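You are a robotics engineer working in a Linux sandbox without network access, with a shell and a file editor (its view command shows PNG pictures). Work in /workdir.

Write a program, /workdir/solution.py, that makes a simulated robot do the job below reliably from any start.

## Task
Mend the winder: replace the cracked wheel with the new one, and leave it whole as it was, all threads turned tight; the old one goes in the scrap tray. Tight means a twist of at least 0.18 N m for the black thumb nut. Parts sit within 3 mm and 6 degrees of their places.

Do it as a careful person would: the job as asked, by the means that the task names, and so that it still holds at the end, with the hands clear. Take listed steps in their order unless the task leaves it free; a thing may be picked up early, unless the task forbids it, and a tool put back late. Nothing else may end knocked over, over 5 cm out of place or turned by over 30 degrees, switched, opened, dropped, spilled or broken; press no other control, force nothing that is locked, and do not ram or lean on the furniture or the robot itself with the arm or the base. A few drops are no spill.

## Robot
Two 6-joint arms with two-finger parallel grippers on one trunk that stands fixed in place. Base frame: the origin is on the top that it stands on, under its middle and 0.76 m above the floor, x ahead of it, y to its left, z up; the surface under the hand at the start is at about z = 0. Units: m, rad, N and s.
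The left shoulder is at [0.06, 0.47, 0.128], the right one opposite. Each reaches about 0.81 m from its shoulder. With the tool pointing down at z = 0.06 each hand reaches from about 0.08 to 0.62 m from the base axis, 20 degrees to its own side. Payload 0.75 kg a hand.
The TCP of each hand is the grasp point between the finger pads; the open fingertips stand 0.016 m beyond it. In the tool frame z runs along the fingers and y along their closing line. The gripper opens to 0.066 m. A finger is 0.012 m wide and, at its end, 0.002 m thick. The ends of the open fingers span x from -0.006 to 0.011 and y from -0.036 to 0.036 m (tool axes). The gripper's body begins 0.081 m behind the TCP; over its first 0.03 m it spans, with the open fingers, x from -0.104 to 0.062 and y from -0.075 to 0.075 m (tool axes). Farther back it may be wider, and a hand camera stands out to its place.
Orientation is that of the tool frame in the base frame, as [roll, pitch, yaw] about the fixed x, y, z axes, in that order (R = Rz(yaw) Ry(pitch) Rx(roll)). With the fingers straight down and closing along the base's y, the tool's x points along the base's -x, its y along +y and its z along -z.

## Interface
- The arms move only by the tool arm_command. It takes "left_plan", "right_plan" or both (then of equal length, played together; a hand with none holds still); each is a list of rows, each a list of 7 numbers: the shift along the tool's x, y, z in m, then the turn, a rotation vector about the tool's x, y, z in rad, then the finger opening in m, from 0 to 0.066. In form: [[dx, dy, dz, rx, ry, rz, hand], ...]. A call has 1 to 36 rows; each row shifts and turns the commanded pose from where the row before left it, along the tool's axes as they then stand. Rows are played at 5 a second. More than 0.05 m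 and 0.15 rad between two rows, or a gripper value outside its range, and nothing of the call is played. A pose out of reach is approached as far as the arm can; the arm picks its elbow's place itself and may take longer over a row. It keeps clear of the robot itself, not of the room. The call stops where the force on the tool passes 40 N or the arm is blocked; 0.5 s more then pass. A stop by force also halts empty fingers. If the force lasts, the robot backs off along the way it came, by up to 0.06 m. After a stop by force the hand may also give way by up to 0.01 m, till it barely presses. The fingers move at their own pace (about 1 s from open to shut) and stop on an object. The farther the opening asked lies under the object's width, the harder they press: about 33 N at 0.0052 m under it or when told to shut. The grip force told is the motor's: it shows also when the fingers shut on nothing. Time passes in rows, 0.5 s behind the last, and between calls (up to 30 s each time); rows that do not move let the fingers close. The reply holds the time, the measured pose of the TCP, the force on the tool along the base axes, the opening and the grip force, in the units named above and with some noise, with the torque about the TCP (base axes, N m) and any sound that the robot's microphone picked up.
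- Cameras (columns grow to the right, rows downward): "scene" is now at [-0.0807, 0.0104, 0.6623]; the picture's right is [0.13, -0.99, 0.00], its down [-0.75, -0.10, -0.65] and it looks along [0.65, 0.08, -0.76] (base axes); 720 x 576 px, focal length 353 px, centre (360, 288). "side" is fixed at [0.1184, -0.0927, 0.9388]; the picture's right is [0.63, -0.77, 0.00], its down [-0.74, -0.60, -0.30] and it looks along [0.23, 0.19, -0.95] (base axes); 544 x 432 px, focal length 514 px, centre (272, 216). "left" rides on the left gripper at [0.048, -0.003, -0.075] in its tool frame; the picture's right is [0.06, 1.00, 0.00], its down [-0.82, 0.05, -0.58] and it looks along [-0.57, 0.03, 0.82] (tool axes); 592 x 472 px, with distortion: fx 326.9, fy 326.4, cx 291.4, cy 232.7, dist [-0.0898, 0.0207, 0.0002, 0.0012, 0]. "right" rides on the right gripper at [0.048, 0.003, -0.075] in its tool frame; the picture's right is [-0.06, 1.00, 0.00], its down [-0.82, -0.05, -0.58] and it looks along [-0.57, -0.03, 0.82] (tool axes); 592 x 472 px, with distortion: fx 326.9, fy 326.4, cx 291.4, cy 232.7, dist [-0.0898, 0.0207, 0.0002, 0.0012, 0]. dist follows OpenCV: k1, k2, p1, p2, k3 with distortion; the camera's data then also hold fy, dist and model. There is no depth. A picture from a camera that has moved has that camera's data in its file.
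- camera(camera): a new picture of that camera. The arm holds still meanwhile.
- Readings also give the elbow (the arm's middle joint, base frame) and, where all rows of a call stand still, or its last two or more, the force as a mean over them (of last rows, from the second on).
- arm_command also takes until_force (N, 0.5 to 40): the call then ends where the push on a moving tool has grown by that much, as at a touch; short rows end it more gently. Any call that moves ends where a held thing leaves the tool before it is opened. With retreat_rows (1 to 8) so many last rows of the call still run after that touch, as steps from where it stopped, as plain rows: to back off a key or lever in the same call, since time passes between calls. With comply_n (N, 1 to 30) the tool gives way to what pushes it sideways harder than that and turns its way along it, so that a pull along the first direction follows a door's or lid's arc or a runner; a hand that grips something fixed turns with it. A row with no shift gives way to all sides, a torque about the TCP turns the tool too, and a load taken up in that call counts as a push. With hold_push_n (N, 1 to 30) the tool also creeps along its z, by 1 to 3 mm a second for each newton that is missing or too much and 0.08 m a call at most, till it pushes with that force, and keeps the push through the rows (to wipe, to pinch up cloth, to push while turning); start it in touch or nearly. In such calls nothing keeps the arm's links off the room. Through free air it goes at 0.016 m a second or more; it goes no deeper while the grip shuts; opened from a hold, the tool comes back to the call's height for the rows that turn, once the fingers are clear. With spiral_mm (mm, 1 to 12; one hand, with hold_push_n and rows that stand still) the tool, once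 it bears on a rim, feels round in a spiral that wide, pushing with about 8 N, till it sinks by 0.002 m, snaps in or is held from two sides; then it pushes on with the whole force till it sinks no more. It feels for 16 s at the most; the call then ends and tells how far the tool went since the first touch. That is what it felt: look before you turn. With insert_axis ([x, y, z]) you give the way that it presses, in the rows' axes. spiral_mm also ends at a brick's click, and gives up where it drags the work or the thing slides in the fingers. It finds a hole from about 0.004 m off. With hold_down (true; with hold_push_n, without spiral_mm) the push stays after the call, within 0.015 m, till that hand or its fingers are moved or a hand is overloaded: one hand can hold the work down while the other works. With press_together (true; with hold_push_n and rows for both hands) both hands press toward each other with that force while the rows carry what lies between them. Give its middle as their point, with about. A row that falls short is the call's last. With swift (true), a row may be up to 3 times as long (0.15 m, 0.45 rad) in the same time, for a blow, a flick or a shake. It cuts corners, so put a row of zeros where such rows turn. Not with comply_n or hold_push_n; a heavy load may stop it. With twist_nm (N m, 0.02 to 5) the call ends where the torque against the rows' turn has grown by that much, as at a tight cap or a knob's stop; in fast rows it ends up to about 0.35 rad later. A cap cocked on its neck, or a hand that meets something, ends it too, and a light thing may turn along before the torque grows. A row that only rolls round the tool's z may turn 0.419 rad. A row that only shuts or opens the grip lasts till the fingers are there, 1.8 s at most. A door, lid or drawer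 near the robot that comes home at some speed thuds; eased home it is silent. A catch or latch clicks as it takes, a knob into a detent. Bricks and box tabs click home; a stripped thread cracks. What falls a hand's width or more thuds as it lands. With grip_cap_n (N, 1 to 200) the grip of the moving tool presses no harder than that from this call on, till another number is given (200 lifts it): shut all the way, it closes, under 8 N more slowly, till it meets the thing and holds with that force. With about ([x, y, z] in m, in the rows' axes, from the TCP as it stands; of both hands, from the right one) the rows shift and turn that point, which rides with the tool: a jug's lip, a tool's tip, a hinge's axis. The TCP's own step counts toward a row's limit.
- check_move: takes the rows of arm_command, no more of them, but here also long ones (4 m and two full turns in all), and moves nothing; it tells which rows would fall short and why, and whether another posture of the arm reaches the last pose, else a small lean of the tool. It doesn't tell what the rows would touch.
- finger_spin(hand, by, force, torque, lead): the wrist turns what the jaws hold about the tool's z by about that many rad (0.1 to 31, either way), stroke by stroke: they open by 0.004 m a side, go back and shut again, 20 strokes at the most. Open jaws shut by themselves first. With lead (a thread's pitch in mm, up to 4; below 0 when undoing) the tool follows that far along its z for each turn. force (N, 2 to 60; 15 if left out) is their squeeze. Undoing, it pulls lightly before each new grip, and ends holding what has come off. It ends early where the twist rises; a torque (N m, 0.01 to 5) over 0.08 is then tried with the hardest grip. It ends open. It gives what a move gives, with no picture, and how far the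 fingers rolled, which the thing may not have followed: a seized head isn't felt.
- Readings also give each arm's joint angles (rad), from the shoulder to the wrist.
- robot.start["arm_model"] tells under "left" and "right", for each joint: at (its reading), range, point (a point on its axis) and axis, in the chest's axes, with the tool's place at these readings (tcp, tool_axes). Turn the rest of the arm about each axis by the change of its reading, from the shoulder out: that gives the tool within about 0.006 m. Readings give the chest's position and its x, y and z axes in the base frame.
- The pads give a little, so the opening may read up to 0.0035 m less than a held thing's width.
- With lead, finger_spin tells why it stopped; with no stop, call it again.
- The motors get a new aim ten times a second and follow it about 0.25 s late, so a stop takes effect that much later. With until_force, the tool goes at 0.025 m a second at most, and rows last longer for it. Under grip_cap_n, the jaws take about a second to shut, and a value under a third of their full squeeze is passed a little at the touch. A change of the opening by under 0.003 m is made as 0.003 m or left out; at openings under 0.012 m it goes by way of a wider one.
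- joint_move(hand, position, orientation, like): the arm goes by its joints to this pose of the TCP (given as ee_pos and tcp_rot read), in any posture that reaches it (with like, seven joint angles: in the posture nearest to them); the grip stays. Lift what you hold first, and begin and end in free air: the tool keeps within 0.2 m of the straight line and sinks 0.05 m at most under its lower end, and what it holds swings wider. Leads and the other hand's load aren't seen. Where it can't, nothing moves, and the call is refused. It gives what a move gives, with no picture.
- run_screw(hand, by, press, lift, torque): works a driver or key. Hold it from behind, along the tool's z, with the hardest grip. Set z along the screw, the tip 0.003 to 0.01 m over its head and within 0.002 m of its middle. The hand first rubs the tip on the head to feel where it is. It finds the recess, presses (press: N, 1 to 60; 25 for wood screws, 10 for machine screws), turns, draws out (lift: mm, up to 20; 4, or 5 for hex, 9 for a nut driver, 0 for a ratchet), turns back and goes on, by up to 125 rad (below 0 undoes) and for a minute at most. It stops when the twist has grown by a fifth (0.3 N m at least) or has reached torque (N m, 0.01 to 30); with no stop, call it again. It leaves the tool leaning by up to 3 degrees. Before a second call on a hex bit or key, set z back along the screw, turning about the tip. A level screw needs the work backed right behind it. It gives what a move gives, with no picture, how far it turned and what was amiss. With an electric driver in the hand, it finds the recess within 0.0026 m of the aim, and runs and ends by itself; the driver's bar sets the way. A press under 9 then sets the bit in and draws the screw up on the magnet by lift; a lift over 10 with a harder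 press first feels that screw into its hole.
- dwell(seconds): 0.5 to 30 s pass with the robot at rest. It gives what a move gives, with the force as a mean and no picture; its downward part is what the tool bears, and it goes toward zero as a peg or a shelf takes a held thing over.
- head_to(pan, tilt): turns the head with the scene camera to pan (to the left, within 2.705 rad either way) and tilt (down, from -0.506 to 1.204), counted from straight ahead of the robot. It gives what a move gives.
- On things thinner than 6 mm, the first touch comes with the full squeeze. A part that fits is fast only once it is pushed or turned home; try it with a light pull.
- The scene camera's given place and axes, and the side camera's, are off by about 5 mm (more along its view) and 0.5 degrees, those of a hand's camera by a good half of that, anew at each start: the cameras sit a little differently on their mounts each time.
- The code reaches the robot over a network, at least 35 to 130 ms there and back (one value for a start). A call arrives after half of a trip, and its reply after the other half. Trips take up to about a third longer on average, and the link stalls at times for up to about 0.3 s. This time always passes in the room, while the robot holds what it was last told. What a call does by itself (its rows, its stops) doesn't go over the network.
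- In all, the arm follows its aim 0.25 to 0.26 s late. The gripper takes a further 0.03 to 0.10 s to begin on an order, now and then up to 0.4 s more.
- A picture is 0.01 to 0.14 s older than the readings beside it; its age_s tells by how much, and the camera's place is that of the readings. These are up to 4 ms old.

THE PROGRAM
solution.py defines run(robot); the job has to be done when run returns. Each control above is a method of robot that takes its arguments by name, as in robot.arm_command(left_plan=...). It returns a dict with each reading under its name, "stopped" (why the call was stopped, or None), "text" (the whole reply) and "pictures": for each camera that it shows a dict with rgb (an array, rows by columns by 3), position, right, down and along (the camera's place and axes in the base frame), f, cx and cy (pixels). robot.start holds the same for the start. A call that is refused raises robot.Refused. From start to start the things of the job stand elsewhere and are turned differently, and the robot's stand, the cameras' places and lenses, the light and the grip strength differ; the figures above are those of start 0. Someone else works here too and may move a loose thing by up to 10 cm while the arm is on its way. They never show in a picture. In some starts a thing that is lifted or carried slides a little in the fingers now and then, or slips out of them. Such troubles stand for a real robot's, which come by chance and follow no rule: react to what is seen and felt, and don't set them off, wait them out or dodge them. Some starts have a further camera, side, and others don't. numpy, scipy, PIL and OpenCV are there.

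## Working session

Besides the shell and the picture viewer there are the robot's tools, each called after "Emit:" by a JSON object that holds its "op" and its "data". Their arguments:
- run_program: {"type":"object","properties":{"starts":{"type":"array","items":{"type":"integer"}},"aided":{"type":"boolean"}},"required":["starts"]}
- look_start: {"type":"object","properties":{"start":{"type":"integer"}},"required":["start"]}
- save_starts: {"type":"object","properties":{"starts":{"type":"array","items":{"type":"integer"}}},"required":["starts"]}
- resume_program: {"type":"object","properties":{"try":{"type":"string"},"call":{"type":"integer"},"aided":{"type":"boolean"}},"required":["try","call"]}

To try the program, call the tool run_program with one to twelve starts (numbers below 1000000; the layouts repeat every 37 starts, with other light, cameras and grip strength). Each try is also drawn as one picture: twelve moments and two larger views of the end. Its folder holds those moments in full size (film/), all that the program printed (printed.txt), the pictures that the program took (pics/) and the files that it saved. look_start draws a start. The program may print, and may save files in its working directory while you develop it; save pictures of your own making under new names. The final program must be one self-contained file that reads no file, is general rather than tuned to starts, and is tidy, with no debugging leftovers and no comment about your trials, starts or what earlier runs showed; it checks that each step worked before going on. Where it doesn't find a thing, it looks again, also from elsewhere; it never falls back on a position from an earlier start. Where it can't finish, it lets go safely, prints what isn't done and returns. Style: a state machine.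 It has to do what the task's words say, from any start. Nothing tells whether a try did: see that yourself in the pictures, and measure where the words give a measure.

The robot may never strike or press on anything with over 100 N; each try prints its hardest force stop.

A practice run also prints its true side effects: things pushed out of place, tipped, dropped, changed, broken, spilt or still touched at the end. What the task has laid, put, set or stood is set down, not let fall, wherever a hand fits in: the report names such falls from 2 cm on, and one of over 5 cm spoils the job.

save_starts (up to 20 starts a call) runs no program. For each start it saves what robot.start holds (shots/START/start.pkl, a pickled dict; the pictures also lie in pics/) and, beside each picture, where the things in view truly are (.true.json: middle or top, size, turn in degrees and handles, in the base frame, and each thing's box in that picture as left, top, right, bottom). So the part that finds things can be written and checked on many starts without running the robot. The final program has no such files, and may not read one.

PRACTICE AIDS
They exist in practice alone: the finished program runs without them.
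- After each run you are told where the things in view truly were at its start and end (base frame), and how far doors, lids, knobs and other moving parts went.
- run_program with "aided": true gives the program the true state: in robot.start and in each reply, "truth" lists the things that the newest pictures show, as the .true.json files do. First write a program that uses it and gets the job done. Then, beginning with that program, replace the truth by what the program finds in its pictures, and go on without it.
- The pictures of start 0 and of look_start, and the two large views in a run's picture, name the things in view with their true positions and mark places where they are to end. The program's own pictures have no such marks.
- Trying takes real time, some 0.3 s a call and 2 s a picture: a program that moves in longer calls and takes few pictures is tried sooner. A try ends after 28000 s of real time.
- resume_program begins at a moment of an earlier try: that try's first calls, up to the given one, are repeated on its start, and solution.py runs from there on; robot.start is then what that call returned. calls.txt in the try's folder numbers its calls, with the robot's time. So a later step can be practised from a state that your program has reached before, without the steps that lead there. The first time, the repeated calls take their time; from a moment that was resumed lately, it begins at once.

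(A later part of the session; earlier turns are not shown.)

```bash
cd /workdir; cat src/c_vision.py
```

```text
# ---------------------------------------------------------------- pictures

class View:
    """A picture with its lens."""

    def __init__(self, picture):
        self.rgb = picture['rgb'].astype(np.float32)
        self.f = np.array([picture['f'], picture.get('fy', picture['f'])])
        self.centre = np.array([picture['cx'], picture['cy']])
        self.dist = np.array(picture.get('dist', np.zeros(5)), float)
        self.place = pose(np.array(picture['position']) * 1000)
        self.place[:3, :3] = nearest_rotation([picture[k] for k in ('right', 'down', 'along')])
        self.free = np.ones(self.rgb.shape[:2], np.uint8)

    def pixels(self, points):
        x, y = (points[:, :2] / np.maximum(points[:, 2:], 1e-3)).T
        k1, k2, p1, p2, k3 = self.dist
        r = np.minimum(x * x + y * y, 2.5)
        gain = 1 + r * (k1 + r * (k2 + r * k3))
        return np.c_[x * gain + 2 * p1 * x * y + p2 * (r + 2 * x * x),
                     y * gain + 2 * p2 * x * y + p1 * (r + 2 * y * y)] * self.f + self.centre

    def rays(self, pixels):
        rays = np.c_[(pixels - self.centre) / self.f, np.ones(len(pixels))]
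        for _ in range(5):
            rays[:, :2] += (pixels - self.pixels(rays)) / self.f
        return rays

    def usable(self, pixels):
        height, width = self.free.shape
        u, v = np.moveaxis(np.round(pixels).astype(int), -1, 0)
        inside = (u >= 2) & (v >= 2) & (u < width - 2) & (v < height - 2)
        return inside & (self.free[np.clip(v, 0, height - 1), np.clip(u, 0, width - 1)] > 0)

    def colours(self, pixels, image=None):
        grid = pixels.reshape(len(pixels), -1, 2).astype(np.float32)
        out = cv2.remap(self.rgb if image is None else image, grid, None, cv2.INTER_LINEAR,
                        borderMode=cv2.BORDER_REPLICATE)
        return out.reshape(pixels.shape[:-1] + (3,))

    def mask_fingers(self, tool, gap):
        """Leave the fingers out of all later searches; `tool` is their pose before the camera."""
        height, width = self.free.shape
        for side in (1, -1):
            rim = self.pixels(apply(tool, (FINGER[1:6] + (0, gap / 2, 0)) * (1, side, 1)))
            border = width * (0.5 + side)
            out, down = rim[0] - rim[1], rim[-1] - rim[-2]
            shoulder = rim[1] + out * (216 - rim[1, 1]) / out[1]
            polygon = [(border, 216), shoulder, *rim[1:], rim[-1] + down * height / down[1], (border, height)]
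            cv2.fillPoly(self.free, [np.round(polygon).astype(np.int32)], 0)
        self.free = cv2.erode(self.free, np.ones((3, 3), np.uint8))


class Edges:
    """Points on a body's outline in a view, with their pixels, outward normals and expected colour step.

    `frame` takes the poses of the body into the camera's frame.
    """

    def __init__(self, view, frame, points, pixels, normals, steps, glints=0.0):
        self.view, self.frame, self.points, self.pixels, self.normals = view, frame, points, pixels, normals
        self.glints = np.broadcast_to(glints, len(points))
        steps = steps - 0.8 * steps.mean(1, keepdims=True)
        self.steps = steps / norm(steps, axis=1, keepdims=True)

    def __len__(self):
        return len(self.points)

    def search(self, reach):
        """How far along each normal the step lies, and how strong it is."""
        along = np.arange(-reach - 3, reach + 3.01, 0.5)
        across = self.normals[:, ::-1] * (-1, 1)
        grid = (self.pixels[:, None, None] + along[:, None, None] * self.normals[:, None, None]
                + np.array([-1.5, 0, 1.5])[:, None] * across[:, None, None])
        profile = np.einsum('nsc,nc->ns', self.view.colours(grid).mean(2), self.steps)
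        x = np.arange(-6, 7) / 2
        kernel = -x * np.exp(-x * x / 2)
        slope = np.lib.stride_tricks.sliding_window_view(profile, 13, axis=1) @ kernel
        slope *= self.view.usable(grid[:, 6:-6, 1]) * 2 / np.abs(kernel).sum()
        along = along[6:-6]
        best = (slope * np.exp(-0.3 * (along / reach) ** 2)).argmax(1)
        j = np.clip(best, 1, len(along) - 2)
        a, b, c = (slope[np.arange(len(j)), j + k] for k in (-1, 0, 1))
        return along[j] + np.clip((a - c) / np.minimum(a - 2 * b + c, -1e-6) / 4, -0.5, 0.5), b * (j == best)

    def moved(self, T):
        """How far each point moves along its normal with the body at pose T, and the Jacobian of that."""
        T = self.frame @ T
        seen = apply(T, self.points)
        pixels = self.view.pixels(seen)
        slope = np.stack([((self.view.pixels(seen + 0.01 * axis) - pixels) * self.normals).sum(1) / 0.01
                          for axis in np.eye(3)], 1) @ T[:3, :3]
        return np.c_[((pixels - self.pixels) * self.normals).sum(1), slope, np.cross(self.points, slope), self.glints]


def trace(view, T, points, tangents):
    pixels = view.pixels(apply(T, points))
    way = view.pixels(apply(T, points + 0.01 * tangents / norm(tangents, axis=1, keepdims=True))) - pixels
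    return pixels, way[:, ::-1] * (1, -1) / np.maximum(norm(way, axis=1, keepdims=True), 1e-9)


def outline(view, eye, solids, place, others, spacing):
    """The silhouette of `solids` at `place` that a camera at `eye` sees among (solids, place) pairs."""
    T = inv(eye) @ place
    owner, points, tangents = [np.zeros(0, int)], [np.zeros((0, 3))], [np.zeros((0, 3))]
    for k, solid in enumerate(solids):
        seen = apply(T, solid.points)
        if not solid.traced or seen[:, 2].min() < 10:
            continue
        flat = seen[:, :2] / seen[:, 2:] * view.f
        a = cv2.convexHull(flat.astype(np.float32), returnPoints=False)[:, 0]
        b = np.roll(a, -1)
        length = np.r_[0, np.cumsum(norm(flat[b] - flat[a], axis=1))]
        count = int(np.clip(length[-1] / spacing, 12, 400))
        at = (np.arange(count) + 0.5) * length[-1] / count
        i = np.searchsorted(length, at) - 1
        way = solid.points[b[i]] - solid.points[a[i]]
        owner.append(np.full(count, k))
        points.append(solid.points[a[i]] + way * ((at - length[i]) / np.diff(length)[i])[:, None])
        tangents.append(way)
    owner, points, tangents = np.hstack(owner), np.vstack(points), np.vstack(tangents)
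    pixels, normals = trace(view, T, points, tangents)
    seen = apply(T, points)
    keep = (view.usable(pixels + 3 * normals) & view.usable(pixels - 3 * normals)
            & (np.abs(seen[:, :2]).max(1) < 1.3 * seen[:, 2]))
    owner, points, pixels, normals, depth = (v[keep] for v in (owner, points, pixels, normals, seen[:, 2]))
    n = np.arange(len(owner))
    rays = view.rays(np.vstack([pixels - 2 * normals, pixels + 3 * normals]))
    hits, colours = [], []
    for group, at in [(solids, place), *others]:
        camera = inv(at) @ eye
        hits += [solid.depth(camera[:3, 3], rays @ camera[:3, :3].T) for solid in group]
        colours += [solid.colour for solid in group]
    hits = np.array(hits)
    hits[owner, n] = np.minimum(hits[owner, n], depth + 0.5)
    hits[owner, n + len(n)] = np.inf
    inner, outer = hits.argmin(0).reshape(2, -1)
    behind = hits.min(0)[len(n):]
    steps = np.array(colours, float)[inner] - np.array(colours, float)[outer]
    keep = (inner == owner) & np.isfinite(behind) & (behind > depth - 2.5) & (np.abs(steps).max(1) > 15)
    glints = np.array([solid.glint for solid in solids])[owner] * view.f[0] / depth
    return Edges(view, inv(eye), *(v[keep] for v in (points, pixels, normals, steps, glints)))


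def finger_edges(view, T, gap):
    """The outline of the fingers, with the tool at pose T before the camera."""
    points, tangents = [], []
    for side in (1, -1):
        rim = (FINGER + (0, gap / 2, 0)) * (1, side, 1)
        for k, first, count in ((1, 0.3, 20), (3, 0.2, 8), (4, 0.1, 14)):
            way = rim[k + 1] - rim[k]
            points.append(rim[k] + np.linspace(first, 0.85, count)[:, None] * way)
            tangents.append(np.tile(-side * way, (count, 1)))
    points = np.vstack(points)
    return Edges(view, np.eye(4), points, *trace(view, T, points, np.vstack(tangents)), -np.ones((len(points), 3)))


class Fit:
    """A body's pose, drawn from a guess onto the edges in one or more pictures.

    `count` of the `total` points of its outlines were found there, which is their `share`.
    """

    def __init__(self, outlines, guess, doubt, reaches, start=None):
        self.pose, self.doubt = guess if start is None else start, doubt
        prior, glint = block_diag(inv(doubt), 1), 0.0
        for reach in reaches:
            self.edges = [edges for edges in outlines(self.pose) if len(edges)]
            self.total, self.count, self.share = sum(map(len, self.edges)), 0, 0.0
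            if self.total < 10:
                return
            offset, strength = np.hstack([edges.search(reach) for edges in self.edges])
            trust = np.clip(strength / 6, 0, 1) ** 2 * (strength > 2) / 1.5 ** 2
            for k in range(6):
                moved = np.vstack([edges.moved(self.pose) for edges in self.edges])
                J = moved[:, 1:]
                miss = offset - moved[:, 0] - glint * J[:, 6]
                weight = trust / (1 + (miss / max(0.8, reach * 0.65 ** k)) ** 2) ** 2
                left = inv(J.T @ (J * weight[:, None]) + prior)
                step = left @ (J.T @ (weight * miss) + prior @ np.r_[log(inv(self.pose) @ guess), -glint])
                self.pose, self.doubt, glint = self.pose @ pose(step[:3], step[3:6]), left[:6, :6], glint + step[6]
            self.good = (np.abs(miss) < 1.2) & (strength > 2)
            self.count, self.share = int(self.good.sum()), self.good.mean()


def best_fit(fits):
    return max(fits, key=lambda fit: fit.count)


def rough_poses(edges, guess, doubt, count=4):
    """The poses round `guess` that lay its edges best onto the picture, from a coarse search."""
    if len(edges) < 10:
        return [guess]
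    view, root = edges.view, np.linalg.cholesky(doubt)
    moves = np.stack([view.pixels(apply(edges.frame @ guess @ pose(way[:3], way[3:]), edges.points)) - edges.pixels
                      for way in root.T / 1000], -1) * 1000
    _, sizes, ways = np.linalg.svd(moves.reshape(-1, 6) / math.sqrt(len(edges)), full_matrices=False)
    steps = [np.arange(-n, n + 1) * 5.0 for n in np.minimum(0.7 * sizes[:3], (20, 20, 8)).astype(int)]
    cells = np.stack(np.meshgrid(*steps), -1).reshape(-1, 3)
    draws = cells / sizes[:3] @ ways[:3]
    soft = cv2.GaussianBlur(view.rgb, (0, 0), 2.5)
    inner, outer = ((edges.pixels + k * edges.normals)[:, None] + draws @ moves.transpose(0, 2, 1) for k in (-5, 5))
    score = np.einsum('nsc,nc->ns', view.colours(inner, soft) - view.colours(outer, soft), edges.steps)
    score = (np.clip(score, -15, 15) * view.usable(inner) * view.usable(outer)).sum(0)
    poses = []
    for _ in range(count):
        best = score.argmax()
        poses.append(guess @ pose(*np.split(root @ draws[best], 2)))
        score[norm(cells - cells[best], axis=1) < 12] = -np.inf
    return poses


# Each colour's hue as log(red / green) and log(blue / green), and how far it may stray.
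HUES = dict(green=(-0.62, -0.38, 0.25), red=(1.25, -0.28, 0.4), blue=(-0.72, 0.7, 0.35),
            brown=(0.36, -0.25, 0.14), beige=(0.04, -0.2, 0.12), steel=(-0.08, 0.07, 0.13),
            black=(-0.08, 0.07, 0.4))


class Chart:
    """A picture redrawn as seen from above round `centre`, on the plane at height z or on a stack of them."""
    CELL = 2.0

    def __init__(self, view, eye, centre, half, z):
        self.xy = self.grid(half) + centre[:2]
        self.cells = np.stack(np.broadcast_arrays(*self.xy.transpose(2, 0, 1), np.array(z)[..., None, None]), -1)
        seen = apply(inv(eye), self.cells)
        pixels = view.pixels(seen.reshape(-1, 3)).reshape(seen[..., :2].shape)
        self.valid = (view.usable(pixels) & (np.abs(seen[..., :2]).max(-1) < 1.3 * seen[..., 2])).astype(np.float32)
        rgb = view.colours(pixels, cv2.GaussianBlur(view.rgb, (0, 0), 0.7)) + 1
        self.light = rgb.mean(-1)
        self.hue = np.log(rgb[..., ::2] / rgb[..., 1:2])
        self.board_light = np.median(self.light)

    def beside(self, solid, place):
        return solid.distance(apply(inv(place), np.dstack([self.xy, np.zeros(self.xy.shape[:2])])))

    def balance(self, place):
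        """Judge hue and brightness against the work board, which lies at `place`."""
        board = (self.beside(BOARD[0], place) < 0) & (self.beside(WINDER[0], np.eye(4)) > 10) & (self.valid > 0)
        board &= norm(self.hue - HUES['beige'][:2], axis=-1) < 0.25
        if board.sum() > 300:
            self.hue -= np.median(self.hue[board], 0) - HUES['beige'][:2]
            self.board_light = np.median(self.light[board])
        return self

    def grid(self, half):
        steps = np.arange(-int(half / self.CELL), int(half / self.CELL) + 1) * self.CELL
        return np.stack(np.meshgrid(steps, steps, indexing='ij'), -1)

    def likeness(self, colour, leeway=1.0):
        *hue, stray = HUES[colour]
        like = np.exp(-0.5 * (norm(self.hue - hue, axis=-1) / stray / leeway) ** 4)
        shade = self.light / self.board_light
        like *= np.clip((0.75 - shade) / 0.25 if colour == 'black' else (shade - 0.15) / 0.15, 0, 1)
        return (like * self.valid).astype(np.float32)

    def mean(self, image, mask):
        total, seen = (cv2.filter2D(v, -1, mask.astype(np.float32), borderType=cv2.BORDER_CONSTANT)
                       for v in (image, self.valid))
        return total / np.maximum(seen, 0.5 * mask.sum())

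    def matches(self, solids, yaws, least=0.3):
        """The x, y and yaw of the best places for the first solid, with the second standing on it."""
        body = solids[0]
        like = self.likeness(body.name)
        cells = self.grid(body.r + norm(body.half) + 10)
        scores = []
        for yaw in yaws:
            points = np.dstack([cells @ level(0, 0, 0, yaw)[:2, :2], np.full(cells.shape[:2], body.z[1] - 0.01)])
            beside = body.distance(points)
            covered = np.any([solid.distance(points) < 0 for solid in solids[1:2]], 0)
            scores.append(self.mean(like, (beside < 0) & ~covered)
                          - self.mean(like, ((beside > 1) & (beside < 9)) | covered))
        best, turn = np.max(scores, 0), np.argmax(scores, 0)
        found = []
        while best.max() > least and len(found) < 6:
            cell = np.unravel_index(best.argmax(), best.shape)
            found.append((*self.xy[cell], yaws[turn[cell]]))
            best[norm(self.xy - self.xy[cell], axis=2) < 1.5 * body.r + norm(body.half)] = 0
        return found


def carve(charts, body, attitudes):
    """The poses in which `body` best fills the space that has its colour in all these stacks of charts."""
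    like = (sum(chart.likeness(body.name) for chart in charts) / np.maximum(sum(c.valid for c in charts), 2)) ** 2
    like = np.pad(gaussian_filter(like, 0.7), 34)
    middle = np.array([0, 0, np.mean(body.z)])
    points = np.random.default_rng(0).uniform(-1, 1, (3000, 3)) * (body.box[1] - middle + 8)
    out = np.maximum(body.distance(points * (1, 1, 0)), np.abs(points[:, 2]) - np.ptp(body.z) / 2)
    inner, outer = points[out < 0][:100], points[(out > 3) & (out < 8)][:100]
    peaks = (gaussian_filter(like, 2) - gaussian_filter(like, 7))[34:-34, 34:-34, 34:-34]
    cells = np.argwhere(np.indices(peaks.shape).sum(0) % 3 == 0)
    cells = cells[np.argsort(-peaks[tuple(cells.T)])[:3000]]
    strides = np.array(like.strides) // like.itemsize

    def filled(T, points):
        offsets = np.round(apply(T, points) / Chart.CELL).astype(int) @ strides[[1, 2, 0]]
        return like.ravel()[((cells + 34) @ strides)[:, None] + offsets].mean(1)

    scores = np.array([filled(T, inner) - filled(T, outer) for T in attitudes])
    centres, poses = charts[0].cells[tuple(cells.T)], []
    for _ in range(3):
        here = norm(centres - centres[scores.max(0).argmax()], axis=1) < body.box[1, 0]
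        near = np.where(here, scores, -np.inf)
        poses += [pose(centres[near[k].argmax()]) @ attitudes[k] @ pose(-middle) for k in np.argsort(-near.max(1))[:3]]
        scores[:, here] = -1
    return poses
```

```bash
cd /workdir; cat src/d_arm.py
```

```text
# ---------------------------------------------------------------- arms

JOINTS = [0, 1, 3, 4, 5, 6]
SHOULDER, ELBOW, WRIST, ROLL = 1, 2, [3, 4], 5
# This bend only draws the wrist toward the shoulder. A stretched arm holds it loosely.
BEND = np.array([0, -0.47, 1, 0, -0.53, 0])


class Chain:
    """An arm's kinematics as its motors read them, in the base frame."""

    def __init__(self, start, side):
        model = start['arm_model'][side]
        chest = np.array(start['chest position']) * 1000
        self.rest = np.array(model['at'])[JOINTS]
        self.limits = np.array(model['range'])[JOINTS]
        self.points = np.array(model['point'])[JOINTS] * 1000 + chest
        self.axes = np.array(model['axis'])[JOINTS]
        self.axes /= norm(self.axes, axis=1, keepdims=True)
        self.tool = pose(np.array(model['tcp']) * 1000 + chest)
        self.tool[:3, :3] = nearest_rotation(model['tool_axes'])
        self.roll_sense = float(np.sign(self.axes[ROLL] @ self.tool[:3, 2]))

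    def forward(self, q):
        """The tool's pose and its Jacobian."""
        T, points, axes = np.eye(4), [], []
        for point, axis, angle in zip(self.points, self.axes, q - self.rest):
            points.append(apply(T, point))
            axes.append(T[:3, :3] @ axis)
            joint = pose(turn=axis * angle)
            joint[:3, 3] = point - joint[:3, :3] @ point
            T = T @ joint
        T = T @ self.tool
        return T, np.vstack([np.cross(axes, T[:3, 3] - points).T, np.array(axes).T])

    def inverse(self, goal, q):
        q = np.array(q, float)
        scale = np.array([1, 1, 1, 200, 200, 200.0])
        for _ in range(40):
            T, J = self.forward(q)
            miss = np.r_[goal[:3, 3] - T[:3, 3], turn_of(goal @ inv(T))] * scale
            if norm(miss) < 0.005:
                return q
            J = J * scale[:, None]
            step = np.linalg.solve(J.T @ J + 4 * np.eye(6), J.T @ miss)
            q += step * min(1, 0.3 / np.abs(step).max())
        raise Trouble('a pose is out of reach')


class Arm:
    """An arm that learns where its tool truly is and how its joints stick.

    `errors` holds the joints' zero offsets, the camera's offset on its mount, the winder's place
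    in the base frame and a remainder that is only valid near the present posture.
    """
    OFFSETS, MOUNT, WINDER, LOCAL = slice(0, 6), slice(6, 12), slice(12, 16), slice(16, 22)
    LOCAL_DOUBT = spread([0.5] * 3, [0.002] * 3)

    def __init__(self, robot, side):
        self.robot, self.side, self.chain = robot, side, Chain(robot.start, side)
        self.errors = np.zeros(22)
        self.doubt = spread([0.02, 0.015, 0.02, 0.05, 0.05, 0.05], [3] * 3, [0.005] * 3,
                            [0] * 4, np.sqrt(np.diag(self.LOCAL_DOUBT)))
        self.q, self.calibrated = None, False
        self.read(robot.start)
        self.aim, self.command = self.q.copy(), self.chain.forward(self.q)[0]
        self.opening = 66
        self.mount = inv(self.chain.forward(self.q)[0]) @ View(robot.start['pictures'][side]).place
        self.friction = np.array([[0, -13, 4, 2, -2, 0], [2, 20, 5, 2, 2, 3]]) * 1e-3
        self.friction_doubt = spread([0.005] * 6, [0.003] * 6)

    # ---- where the tool is

    def read(self, reply):
        self.reply = reply
        self.gap = reply[self.side + '_finger_gap'] * 1000
        q = np.array(reply[self.side + '_joint angles'])[JOINTS]
        T, J = self.chain.forward(q)
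        turn = Rotation.from_euler('xyz', reply[self.side + '_tcp_rot']) * Rotation.from_matrix(T[:3, :3]).inv()
        miss = np.r_[np.array(reply[self.side + '_ee_pos']) * 1000 - T[:3, 3], turn.as_rotvec()]
        weight = 1 / np.array([0.12] * 3 + [0.001] * 3)
        q += np.linalg.lstsq(np.vstack([J * weight[:, None], np.eye(6) / 0.0005]),
                             np.r_[miss * weight, np.zeros(6)], rcond=None)[0]
        if self.q is not None:
            travel = np.abs(q - self.q) @ [1, 1, 0.5, 0.5, 0.5, 0.1]
            self.forget(math.exp(-0.05 - travel / 0.3))
        self.q = q

    def forget(self, keep):
        self.errors[self.LOCAL] *= keep
        self.doubt[self.LOCAL] *= keep
        self.doubt[:, self.LOCAL] *= keep
        self.doubt[self.LOCAL, self.LOCAL] += (1 - keep ** 2) * self.LOCAL_DOUBT

    def assume_winder(self, place):
        self.errors[self.WINDER] = *place[:2, 3], 0, yaw_of(place)
        self.doubt[self.WINDER], self.doubt[:, self.WINDER] = 0, 0
        self.doubt[self.WINDER, self.WINDER] = spread([10, 10, 2, 0.03])
        self.calibrated = False

    def doubt_winder(self, by):
        self.doubt[self.WINDER, self.WINDER] += spread([by, by, 0, by / 100])

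    def from_base(self, T):
        return inv(level(*self.errors[self.WINDER])) @ T

    def shoulder(self):
        return self.from_base(pose(self.chain.points[SHOULDER]))[:2, 3]

    def span(self, place):
        return norm(place[:2, 3] - self.shoulder())

    def roll_for(self, goal):
        """About where the wrist's roll stands at an upright tool pose."""
        def twist(T):
            x, y = T[:2, 3] - self.shoulder()
            return math.atan2(y, x) - yaw_of(T)
        return wrap(self.q[ROLL] + self.chain.roll_sense * (twist(goal) - twist(self.tool())))

    def tool(self, q=None, errors=None):
        e = self.errors if errors is None else errors
        T = self.chain.forward((self.q if q is None else q) + e[self.OFFSETS])[0]
        T[:3, :3] = pose(turn=e[self.LOCAL][3:])[:3, :3] @ T[:3, :3]
        T[:3, 3] += e[self.LOCAL][:3]
        return inv(level(*e[self.WINDER])) @ T

    def height(self, point=TIPS):
        return apply(self.tool(), point)[2]

    def lens(self, errors=None):
        """The camera's pose in the tool frame."""
        e = (self.errors if errors is None else errors)[self.MOUNT]
        return self.mount @ pose(e[:3], e[3:])

    def eye(self, errors=None):
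        return self.tool(errors=errors) @ self.lens(errors)

    def joints_for(self, goal, near=None):
        e = self.errors
        T = level(*e[self.WINDER]) @ goal
        T[:3, :3] = pose(turn=-e[self.LOCAL][3:])[:3, :3] @ T[:3, :3]
        T[:3, 3] -= e[self.LOCAL][:3]
        return self.chain.inverse(T, (self.q if near is None else near) + e[self.OFFSETS]) - e[self.OFFSETS]

    def expect(self, model):
        """The pose that `model` makes of the errors, its Jacobian and its covariance."""
        T = model(self.errors)
        G = np.stack([log(inv(T) @ model(self.errors + 1e-4 * axis)) / 1e-4 for axis in np.eye(22)], 1)
        return T, G, G @ self.doubt @ G.T

    def learn(self, expected, fit):
        T, G, S = expected
        gain = self.doubt @ G.T @ inv(S)
        self.errors = self.errors + gain @ log(inv(T) @ fit.pose)
        self.doubt = self.doubt - gain @ (S - fit.doubt) @ gain.T
        self.doubt = (self.doubt + self.doubt.T) / 2

    def picture(self):
        return View(self.robot.camera(camera=self.side)['pictures'][self.side])

    # ---- moving

    def rows_to(self, aim):
        """Rows that take the command straight to the joints `aim`."""
        step = log(inv(self.command) @ self.chain.forward(aim)[0])
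        n = max(1, math.ceil(norm(step[:3]) / 25), math.ceil(norm(step[3:]) / 0.14))
        self.aim = np.array(aim)
        return [self.row(step[:3] / n @ pose(turn=step[3:] * k / n)[:3, :3], step[3:] / n) for k in range(n)]

    def rows_rolling(self, by):
        """Rows that roll the tool clockwise, as seen from above."""
        n = max(1, math.ceil(abs(by) / 0.41))
        self.aim[ROLL] += self.chain.roll_sense * by
        return [self.row(turn=(0, 0, by / n)) for _ in range(n)]

    def roll(self):
        return self.chain.roll_sense * self.aim[ROLL]

    def row(self, shift=(0, 0, 0), turn=(0, 0, 0)):
        self.command = self.command @ pose(shift, turn)
        return [*(float(v) / 1000 for v in shift), *map(float, turn), self.opening / 1000]

    def rows_still(self, count=1, opening=None):
        if opening is not None:
            self.opening = opening
        return [self.row()] * count

    def play(self, rows, **options):
        for k in range(0, len(rows), 36):
            self.read(self.robot.arm_command(**{self.side + '_plan': rows[k:k + 36]}, **options))
            if self.reply['stopped']:
                self.lose_aim()
                raise Trouble(f"the {self.side} arm was stopped: {self.reply['stopped']}")

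    def lose_aim(self):
        """After a call that moved the command in its own way."""
        self.aim, self.command = self.q.copy(), self.chain.forward(self.q)[0]
        self.friction_doubt += spread([0.005] * 6, [0] * 6)

    def follow(self, path, free=True, relax=True, **options):
        """Lead the joints along `path`, each ahead by its friction; in free air, learn that friction."""
        sag, drag = self.friction
        rows, way, before, start = [], np.zeros(6), self.q, self.q
        for q in path:
            now = np.where(np.abs(q - before) > 3e-4, np.sign(q - before), 0)
            start = np.where(now * way < 0, before, start)
            way, before = np.where(now, now, way), np.where(now, q, before)
            rows += self.rows_to(q + sag + way * drag)
        lead = self.aim.copy()
        rows += self.rows_still(2)
        self.play(rows + (self.rows_to(path[-1] + sag) if relax else []), **options)
        travel = np.minimum(0.3, np.abs(path[-1] - start))
        self.friction_doubt += spread(0.0005 + 0.005 * travel, [0.0004] * 6)
        self.friction_doubt[:6, :6] += np.outer(BEND, BEND) * (0.001 + 0.03 * travel[[SHOULDER, ELBOW]].max()) ** 2
        if free:
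            moved = self.q - start
            way = np.where(np.abs(moved) > 0.003, np.sign(moved), way)
            H = np.c_[np.eye(6), np.diag(way)]
            surprise = lead - self.q - H @ self.friction.ravel()
            slid = (way != 0) & ((moved * way > 0.002) | (surprise * way > 0))
            noise = spread(np.where(slid, 0.0018, 0.01)) + np.outer(BEND, BEND) * 0.006 ** 2
            gain = self.friction_doubt @ H.T @ inv(H @ self.friction_doubt @ H.T + noise)
            self.friction = self.friction + (gain @ surprise).reshape(2, 6)
            self.friction[1] = np.maximum(self.friction[1], 0.0005)
            self.friction_doubt -= gain @ H @ self.friction_doubt

    def line(self, goal, step=20.0):
        """Joint positions along the straight line to `goal`, rolling the way the wrist can."""
        T = self.tool()
        turn = wrap(yaw_of(goal) - yaw_of(T))
        straight = self.roll_for(pose(goal[:3, 3] - T[:3, 3]) @ T)
        straight = self.q[ROLL] + wrap(straight - self.q[ROLL])
        if abs(straight - self.chain.roll_sense * turn) > self.chain.limits[ROLL, 1] - 0.1:
            turn -= math.copysign(2 * math.pi, turn)
        lean = turn_of(inv(level(0, 0, 0, turn) @ T) @ goal)
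        shift = goal[:3, 3] - T[:3, 3]
        n = max(1, math.ceil(norm(shift) / step), math.ceil((abs(turn) + norm(lean)) / 0.12))
        path = [self.q]
        for k in np.arange(1, n + 1) / n:
            between = level(0, 0, 0, k * turn) @ T @ pose(turn=k * lean)
            between[:3, 3] = T[:3, 3] + k * shift
            path.append(self.joints_for(between, path[-1]))
        return path[1:]

    def move(self, goal, step=20.0, free=True, **options):
        self.follow(self.line(goal, step), free, **options)

    def reach(self, goal, within=2.0, tries=4, step=20.0):
        for _ in range(tries):
            self.move(goal, step)
            if norm(self.tool()[:3, 3] - goal[:3, 3]) < within:
                return

    def grip(self, opening):
        self.play(self.rows_still(3, opening))

    def twist(self):
        """The torque that resists a clockwise roll."""
        return -self.chain.forward(self.q)[0][:3, 2] @ self.reply[self.side + '_ft_torque']

    def rows_bearing(self, load=0.0):
        """Rows after which the arm only carries itself, or with `load` leans down on its shoulder."""
        aim = self.q + self.friction[0]
        aim[SHOULDER] += load
        return self.rows_to(aim)

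    def swing(self, point, z):
        """The joints after the shoulder alone has brought `point` of the tool to the height z."""
        q, nudge = self.q.copy(), np.eye(6)[SHOULDER] * 1e-3
        for _ in range(4):
            now = apply(self.tool(q), point)[2]
            q += nudge * (z - now) / (apply(self.tool(q + nudge), point)[2] - now)
        return q

    def miss(self, goal, point):
        """How far beside its place in `goal` the shoulder alone would bring `point` of the tool."""
        target = apply(goal, point)
        return (target - apply(self.tool(self.swing(point, target[2])), point))[:2]

    def wrist_for(self, point, shift):
        """The change of the two wrist joints that moves `point` of the tool sideways by `shift`."""
        here = apply(self.tool(), point)
        J = np.stack([apply(self.tool(self.q + np.eye(6)[j] * 1e-3), point) - here for j in WRIST], 1)
        change = np.zeros(6)
        change[WRIST] = np.linalg.lstsq(J[:2] / 1e-3, shift, rcond=None)[0]
        return change

    def line_up(self, goal, point, height, within=1.0):
        """Stop `height` over `goal`, so that the shoulder alone takes `point` of the tool onto it.

        Sticking joints cannot make small steps, so a joint that is off is drawn back and sent anew.
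        """
        z = apply(goal, point)[2]
        wanted = self.joints_for(goal)
        nudge = np.eye(6)[SHOULDER] * 1e-3
        wanted += nudge * height / (apply(self.tool(wanted + nudge), point)[2] - z)
        if np.abs(wanted - self.q).max() > 0.04:
            self.move(self.tool(wanted), step=10)
        for k in range(14):
            miss = self.miss(goal, point)
            off = wanted - self.q
            if abs(off[ELBOW]) < 0.04:
                off -= off[ELBOW] * BEND
            coarse = np.abs(off) > [0.005, 1, 0.001, 0.018, 0.02, 0.008]
            coarse[SHOULDER] = not -3 < self.height(point) - z - height < 6
            if not coarse.any():
                if norm(miss) < within * (1 + k / 14):
                    return
                off = self.wrist_for(point, miss)
                coarse = np.abs(off) > 0.35 * np.abs(off).max()
            end = self.q + off * coarse
            run_up = np.where(coarse & (np.abs(off) < 0.012), end - 0.016 * np.sign(off), (self.q + end) / 2)
            self.follow([run_up, run_up, (run_up + end) / 2, end])

    def sink(self, point, z, press=0.0):
        """Lower `point` of the tool to z with the shoulder alone; `press` aims that much lower."""
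        end = self.swing(point, z - press)
        n = max(2, math.ceil(abs(end[SHOULDER] - self.q[SHOULDER]) / 0.006))
        self.follow([self.q + (end - self.q) * k / n for k in range(1, n + 1)], free=not press, relax=not press)
        return self.height(point)

    def settle(self, point, z, within, tries=3):
        """Bring `point` of the tool to the height z, aiming beyond it as far as that proves needed."""
        beyond = 0.0
        for _ in range(tries):
            if abs(self.height(point) - z) <= within:
                break
            beyond += 0.6 * (self.sink(point, z - beyond) - z)
        return self.height(point)

    def rub(self, point, target, radius):
        """Keep pressing and rub `point` of the tool round in circles that drift toward `target`."""
        miss = (target - apply(self.tool(), point))[:2]
        middle = self.aim.copy()
        middle[WRIST] = (self.q + self.friction[0] + self.wrist_for(point, np.clip(1.5 * miss, -4, 4)))[WRIST]
        rows = []
        for angle in np.arange(16) * math.pi / 4:
            rows += self.rows_to(middle + self.wrist_for(point, radius * np.array([np.cos(angle), np.sin(angle)])))
        self.play(rows + self.rows_to(middle) + self.rows_still())
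        return self.height(point)
```

```bash
cd /workdir; sed -n 1,330p src/e_job.py
```

```text
# ---------------------------------------------------------------- the job

CLEAR = 88.0        # height at which fingertips and carried parts pass over the winder
HOVER = 15.0        # height of the last stop over a grasp
EASY_SPAN = 510.0   # distances from the shoulder at which a hand works easily, and at all
FULL_SPAN = 563.0
SWEEP = 2.8         # the wrist rolls from -SWEEP to SWEEP in one stroke
PITCH, THREAD = 1.0, 6.0
TIGHT = 0.18        # N m
SEAT_RATE = 0.7     # N m that a seated nut gains for each further rad
SETBACKS = 3


class Part:
    """A loose part: its seat in the winder, how it is gripped and where it is now."""

    def __init__(self, name, solids, seat=None, pin=0, width=0, opening=0, grip=0):
        self.name, self.solids, self.seat, self.pin = name, solids, seat, pin
        self.width, self.opening, self.grip = width, opening, grip
        self.round = not any(solids[0].half)
        self.place, self.seated, self.lost = seat, False, True
        self.arm, self.held = None, self.hold()

    def hold(self, offset=2.0):
        """Its pose in the tool frame when it is gripped as intended."""
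        return pose((offset, 0, TIP + self.grip)) @ DOWN

    def pose(self):
        return self.arm.tool() @ self.held if self.arm else self.place

    def tool_at(self, place):
        return place @ inv(self.held)

    def turn_frame(self, place):
        """Take `place`, which differs only by the part's symmetry, as its pose from now on."""
        self.seat, self.place = self.seat @ inv(self.place) @ place, place

    def put(self, place, seated=False):
        self.place, self.seated, self.lost = place, seated, False
        self.arm, self.held = None, self.hold(0.0 if seated and self.solids is NUT else 2.0)


class Bench:
    """What is known of the work place, and the ways of looking at it."""

    def __init__(self, robot):
        self.robot = robot
        self.arms = [Arm(robot, side) for side in ('left', 'right')]
        self.active, self.board, self.bare = None, np.eye(4), None
        self.nuts = [Part(name, NUT, level(x, 0, 60), STUD_TOP, 25.6, 36, 4.5)
                     for name, x in (('far nut', STUD_X), ('near nut', -STUD_X))]
        self.bridge = Part('bridge', BRIDGE, level(0, 0, 52), STUD_TOP, 19.2, 28, 1.5)
        self.old = Part('cracked wheel', wheel('brown'), level(0, 0, 26), AXLE_TOP, 16.6, 28, 13.5)
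        self.new = Part('new wheel', wheel('red'), level(0, 0, 26), AXLE_TOP, 16.6, 28, 13.5)
        self.tray = Part('scrap tray', TRAY)
        self.parts = [*self.nuts, self.bridge, self.old, self.new, self.tray]
        for part in (*self.nuts, self.bridge, self.old):
            part.put(part.seat, seated=True)

    def carried(self, arm):
        return next((part for part in self.parts if part.arm is arm), None)

    def scenery(self, without=None):
        """All known solids, grouped by their poses."""
        return [(WINDER, np.eye(4)), (BOARD, self.board)] + [
            (part.solids, part.pose()) for part in self.parts if part is not without and not part.lost]

    def fit(self, view, eye, part, guess, doubt, reaches=(10, 5, 2.5, 2.5)):
        others = [(solids, inv(eye) @ place) for solids, place in self.scenery(part)]
        return Fit(view, lambda T: outline(view, part.solids, T, others, 3), inv(eye) @ guess, doubt, reaches)

    def winder_edges(self, view, T, spacing=4):
        return outline(view, WINDER, T, [(solids, T @ place) for solids, place in self.scenery()[1:]], spacing)

    # ---- the scene camera

    def overview(self):
        """A scene picture and its camera's pose in the winder's frame, or None without the winder."""
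        view = View(self.robot.camera(camera='scene')['pictures']['scene'])
        chart = Chart(view, view.place, (300, 0), 300, 26)
        for _, x, y, yaw in chart.matches(WINDER, np.arange(-36, 36) * math.pi / 36):
            fit = Fit(view, lambda T: self.winder_edges(view, T, 2), inv(view.place) @ level(x, y, 0, yaw),
                      spread([5, 5, 4], [0.01, 0.01, 0.05]), (6, 4, 2.5, 2))
            if fit.share > 0.6 and fit.count > 60:
                return view, inv(fit.pose)
        return None

    def chart_board(self, view, eye):
        """Find the board, and how far each of its cells is from its rim and from anything on it."""
        chart = Chart(view, eye, (0, 0), 380, BOARD_Z).balance(self.board)
        for _, x, y, yaw in chart.matches(BOARD, np.arange(-10, 11) * 0.025, least=0.1)[:1]:
            self.board = level(x, y, 0, yaw)
        bare = cv2.GaussianBlur(chart.likeness('beige', 1.4), (0, 0), 1) > 0.5
        bare |= chart.beside(BOARD[0], self.board) > -5
        margin = cv2.distanceTransform(bare.astype(np.uint8), cv2.DIST_L2, 5) * Chart.CELL
        self.bare = chart.xy, np.minimum(margin, -chart.beside(BOARD[0], self.board))

    def candidates(self, view, eye, part, centre, half):
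        """Places in the picture that look like the part and are not taken by another."""
        body = part.solids[0]
        chart = Chart(view, eye, centre, half, BOARD_Z + 0.75 * body.z[1]).balance(self.board)
        yaws = (0.0,) if part.round else np.arange(-18, 18) * math.pi / 36
        before = 0.0 if part.place is None else yaw_of(part.place)
        places = [level(x, y, BOARD_Z, before + wrap(yaw - before, math.pi))
                  for _, x, y, yaw in chart.matches(part.solids, yaws)]
        twins = [p.pose() for p in self.parts if p is not part and p.solids is part.solids and not p.lost]
        return [T for T in places if all(norm(T[:2, 3] - twin[:2, 3]) > 15 for twin in twins)]

    # ---- the hand cameras

    def look(self, arm):
        """Take a picture with the hand, and learn from its fingers, its load and the winder."""
        view = arm.picture()
        if arm.gap > 60:
            self.sight_fingers(arm, view)
        view.mask_fingers(inv(arm.lens()), arm.gap)
        if self.carried(arm):
            self.sight_load(arm, view, self.carried(arm))
        view.winder = self.sight_winder(arm, view)
        return view

    def sight_fingers(self, arm, view):
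        T, G, S = arm.expect(lambda errors: inv(arm.lens(errors)))
        S += spread([0.1] * 3, [0.001] * 3)
        fit = Fit(view, lambda T: finger_edges(view, T, arm.gap), T, S, (20, 8, 4, 2.5))
        if fit.share > 0.5:
            arm.learn((T, G, S), fit)

    def sight_load(self, arm, view, part):
        if arm.gap < part.width - 4:
            raise Trouble(f'the {part.name} has slipped from the fingers')
        firm, slid = (self.fit(view, arm.eye(), part, part.pose(), doubt, reaches) for doubt, reaches in (
            (spread([2, 0.3, 1.5], [0.005, 0.01, 0.005]), (10, 5, 2.5, 2.5)),
            (spread([5, 0.3, 4], [0.01, 0.12, 0.01]), (24, 12, 6, 2.5, 2.5))))
        fit = slid if slid.count > 1.15 * firm.count else firm
        if fit.share > 0.45:
            part.held = arm.lens() @ fit.pose
        return fit

    def sight_winder(self, arm, view):
        """Correct the arm by the winder's outline; returns how many points of it were found."""
        def attempt(wide):
            T, G, S = arm.expect(lambda errors: inv(arm.eye(errors)))
            starts = rough_poses(view, self.winder_edges(view, T, 12), T, S) if wide else [T]
            reaches = (14, 10, 6, 4, 2.5) if wide else (8, 4, 2.5)
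            fits = [Fit(view, lambda T: self.winder_edges(view, T), T, S, reaches, start) for start in starts]
            return (T, G, S), max(fits, key=lambda fit: fit.count)

        expected, fit = attempt(wide=not arm.calibrated)
        in_view = len(self.winder_edges(view, expected[0]))
        if fit.share < 0.7 and in_view > 100:
            doubt = arm.doubt.copy()
            arm.doubt_winder(10)
            second = attempt(wide=True)
            if second[1].share > 0.7 and second[1].count > 1.2 * fit.count:
                expected, fit = second
            else:
                arm.doubt = doubt
        if fit.share > 0.55 and fit.count >= 30:
            arm.learn(expected, fit)
            return fit.count
        if in_view > 200:
            raise Trouble('the winder is not where it was')
        return 0

    def sight(self, arm, view, part, guess, rise=1.0):
        """Whether the picture shows the part standing near `guess`; if so, its place is set."""
        eye = arm.eye()
        fit = self.fit(view, eye, part, guess, spread([4, 4, rise], [0.004, 0.004, 0.001 if part.round else 0.1]),
                       (16, 8, 4, 2.5))
        if fit.share < 0.55 or fit.count < 20:
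            return False
        found = eye @ fit.pose
        part.place, part.lost = level(*found[:3, 3], yaw_of(found)), False
        return True

    def find(self, arm, part):
        """Look at a part that lies under the hand; returns how far it is from where it was thought."""
        view, before = self.look(arm), part.place
        if part.seated:
            return 0.0
        if not (self.sight(arm, view, part, before) or any(
                self.sight(arm, view, part, guess)
                for guess in self.candidates(view, arm.eye(), part, before[:2, 3], 140))):
            part.lost = True
            raise Trouble(f'the {part.name} is not where it was')
        return norm(part.place[:2, 3] - before[:2, 3])

    # ---- room to work

    def room(self, points, without=None):
        """How far each point lies beside the nearest known thing that stands higher."""
        return np.min([solid.distance(apply(inv(place), points))
                       for solids, place in self.scenery(without) for solid in solids], 0)

    def facing(self, arm, part, place):
        """`place`, turned as the part's symmetry allows to suit the wrist, the fingers and the camera."""
        fingers = finger_hull(part.opening)
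        outward = math.atan2(place[1, 3], place[0, 3]) if norm(place[:2, 3]) > 20 else None

        def cost(turn):
            tool = part.tool_at(place @ level(0, 0, 0, turn))
            roll = abs(arm.roll_for(tool))
            if not part.round:
                return 100 * (roll > SWEEP) + turn
            view = 0.2 * roll if outward is None else abs(wrap(yaw_of(tool) - outward))
            return 100 * (roll > SWEEP) + view - min(self.room(apply(tool, fingers), part).min(), 8)

        turns = np.arange(16) * math.pi / 8 - yaw_of(place) if part.round else (0, math.pi)
        return place @ level(0, 0, 0, min(turns, key=cost))

    def free_place(self, part, arms):
        """A place on the bare board near the winder, within reach of all `arms`."""
        cells, margin = self.bare
        body = part.solids[0]
        room = self.room(np.dstack([cells, np.full(margin.shape, BOARD_Z + 1)]), part)
        slack = np.minimum(2 * (margin - body.r + 6), room - body.r - (4 if part.round else 14))
        span, widest = (np.max([norm(cells - arm.shoulder(), axis=2) for arm in group], 0)
                        for group in (arms, self.arms))
        # What both arms reach is kept free for passing things on, and the far rim for the hand's width.
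        far = (cells - self.board[:2, 3]) @ arms[0].from_base(np.eye(4))[:2, 0]
        toll = 150 * (widest < FULL_SPAN + 14) + 3 * np.maximum(span - EASY_SPAN, 0) + 4 * np.maximum(far - 55, 0)
        toll = np.where(span < FULL_SPAN - 11, toll, np.inf)
        options = []
        for way in [(0, 0)] if part.round else [(0, 1), (1, 0)]:
            shifts = [np.multiply(way, round(k * body.half[0] / Chart.CELL)) for k in np.linspace(-1, 1, 7)]
            least = np.min([np.roll(slack, shift, (0, 1)) for shift in shifts], 0)
            cost = norm(cells, axis=2) + np.max([np.roll(toll, shift, (0, 1)) for shift in shifts], 0)
            cost = np.where(least >= 0, cost - 6 * np.minimum(least, 22), np.inf)
            cell = np.unravel_index(cost.argmin(), cost.shape)
            options.append((cost[cell], *cells[cell], -way[1] * math.pi / 2))
        cost, x, y, yaw = min(options)
        if np.isinf(cost):
            raise Trouble(f'there is no room for the {part.name}')
        return level(x, y, BOARD_Z, yaw)

    def in_tray(self, part):
        if part.lost or part.arm:
            return False
        x, y, z = apply(inv(self.tray.place), part.place[:3, 3])
        return abs(x) < 42 and abs(y) < 37 and z < 15


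class Hands(Bench):
    """The ways of handling the parts."""

    def hand_for(self, *places):
        """The arm that reaches all these places best, ready for work."""
        def cost(arm):
            span = max(arm.span(place) for place in places)
            return max(span, FULL_SPAN), arm is not self.active, span
        return self.engage(min(self.arms, key=cost))

    def engage(self, arm):
        if self.active not in (None, arm):
            self.rest(self.active)
        self.active = arm
        if not arm.calibrated:
            self.calibrate(arm)
        return arm

    def calibrate(self, arm):
        """Look at the winder from three sides, to learn the arm's errors and friction."""
        if not self.carried(arm):
            arm.opening = 66
        toward = arm.shoulder() / norm(arm.shoulder())
        first = yaw_of(arm.tool())
        seen = 0
        for z, span, turn in ((170, 510, 0), (140, 520, 1.5), (125, 540, 0)):
            x, y = toward * max(0, norm(arm.shoulder()) - span)
            goal = level(x, y, z, first) @ DOWN
            arm.move(goal @ level(0, 0, 0, -turn * arm.chain.roll_sense * np.sign(arm.roll_for(goal))))
            seen += self.look(arm).winder > 100
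        if seen < 2:
            raise Trouble(f'the {arm.side} hand does not see the winder')
        arm.calibrated = True

    def rise(self, arm, clear=CLEAR):
        """Go straight up till the fingertips and their load are at the height `clear`."""
        part = self.carried(arm)
        low = min(arm.height(), part.pose()[2, 3]) if part else arm.height()
        if low < clear - 5:
            arm.move(raised(arm.tool(), clear - low), step=5, free=low > 70 or not part)

    def travel(self, arm, goal, clear=CLEAR):
        """Go over the tool pose `goal`, clear of the winder."""
        self.rise(arm, clear)
        part = self.carried(arm)
        low = apply(goal, part.held[:3, 3] if part else TIPS)[2]
        arm.move(raised(goal, clear - low))

    def rest(self, arm):
        self.rise(arm)
        arm.move(arm.from_base(level(220, math.copysign(360, arm.chain.points[0, 1]), 220) @ DOWN))
        self.active = None

    def approach(self, arm, part):
        """Bring the open fingers round the part."""
        self.rise(arm)
        arm.opening = part.opening
        for _ in range(5):
            part.turn_frame(self.facing(arm, part, part.place))
            self.travel(arm, part.tool_at(part.place))
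            if self.find(arm, part) > 12:
                continue
            arm.reach(raised(part.tool_at(part.place), HOVER + 2), within=3)
            if self.find(arm, part) > 5:
                continue
            arm.line_up(part.tool_at(part.place), TIPS, HOVER)
            self.find(arm, part)
            if norm(arm.miss(part.tool_at(part.place), TIPS)) < 2.5:
                z = part.place[2, 3] + part.grip
                if arm.settle(TIPS, z, 2.2) > z + 3.5:
                    raise Trouble(f'the fingers do not get down round the {part.name}')
                return
        raise Trouble(f'the hand does not get over the {part.name}')

    def close(self, arm, part):
        arm.grip(0)
        if abs(arm.gap - part.width) > 2.8:
            raise Trouble(f'the fingers did not close on the {part.name}')

    def carry_off(self, arm, part):
        """Lift the part that the fingers have closed on."""
        held = inv(arm.tool()) @ level(*part.place[:3, 3], yaw_of(arm.tool()))
        held[1, 3] = 0
        part.arm, part.held, part.seated = arm, held, False
        arm.doubt_winder(0.5)
```

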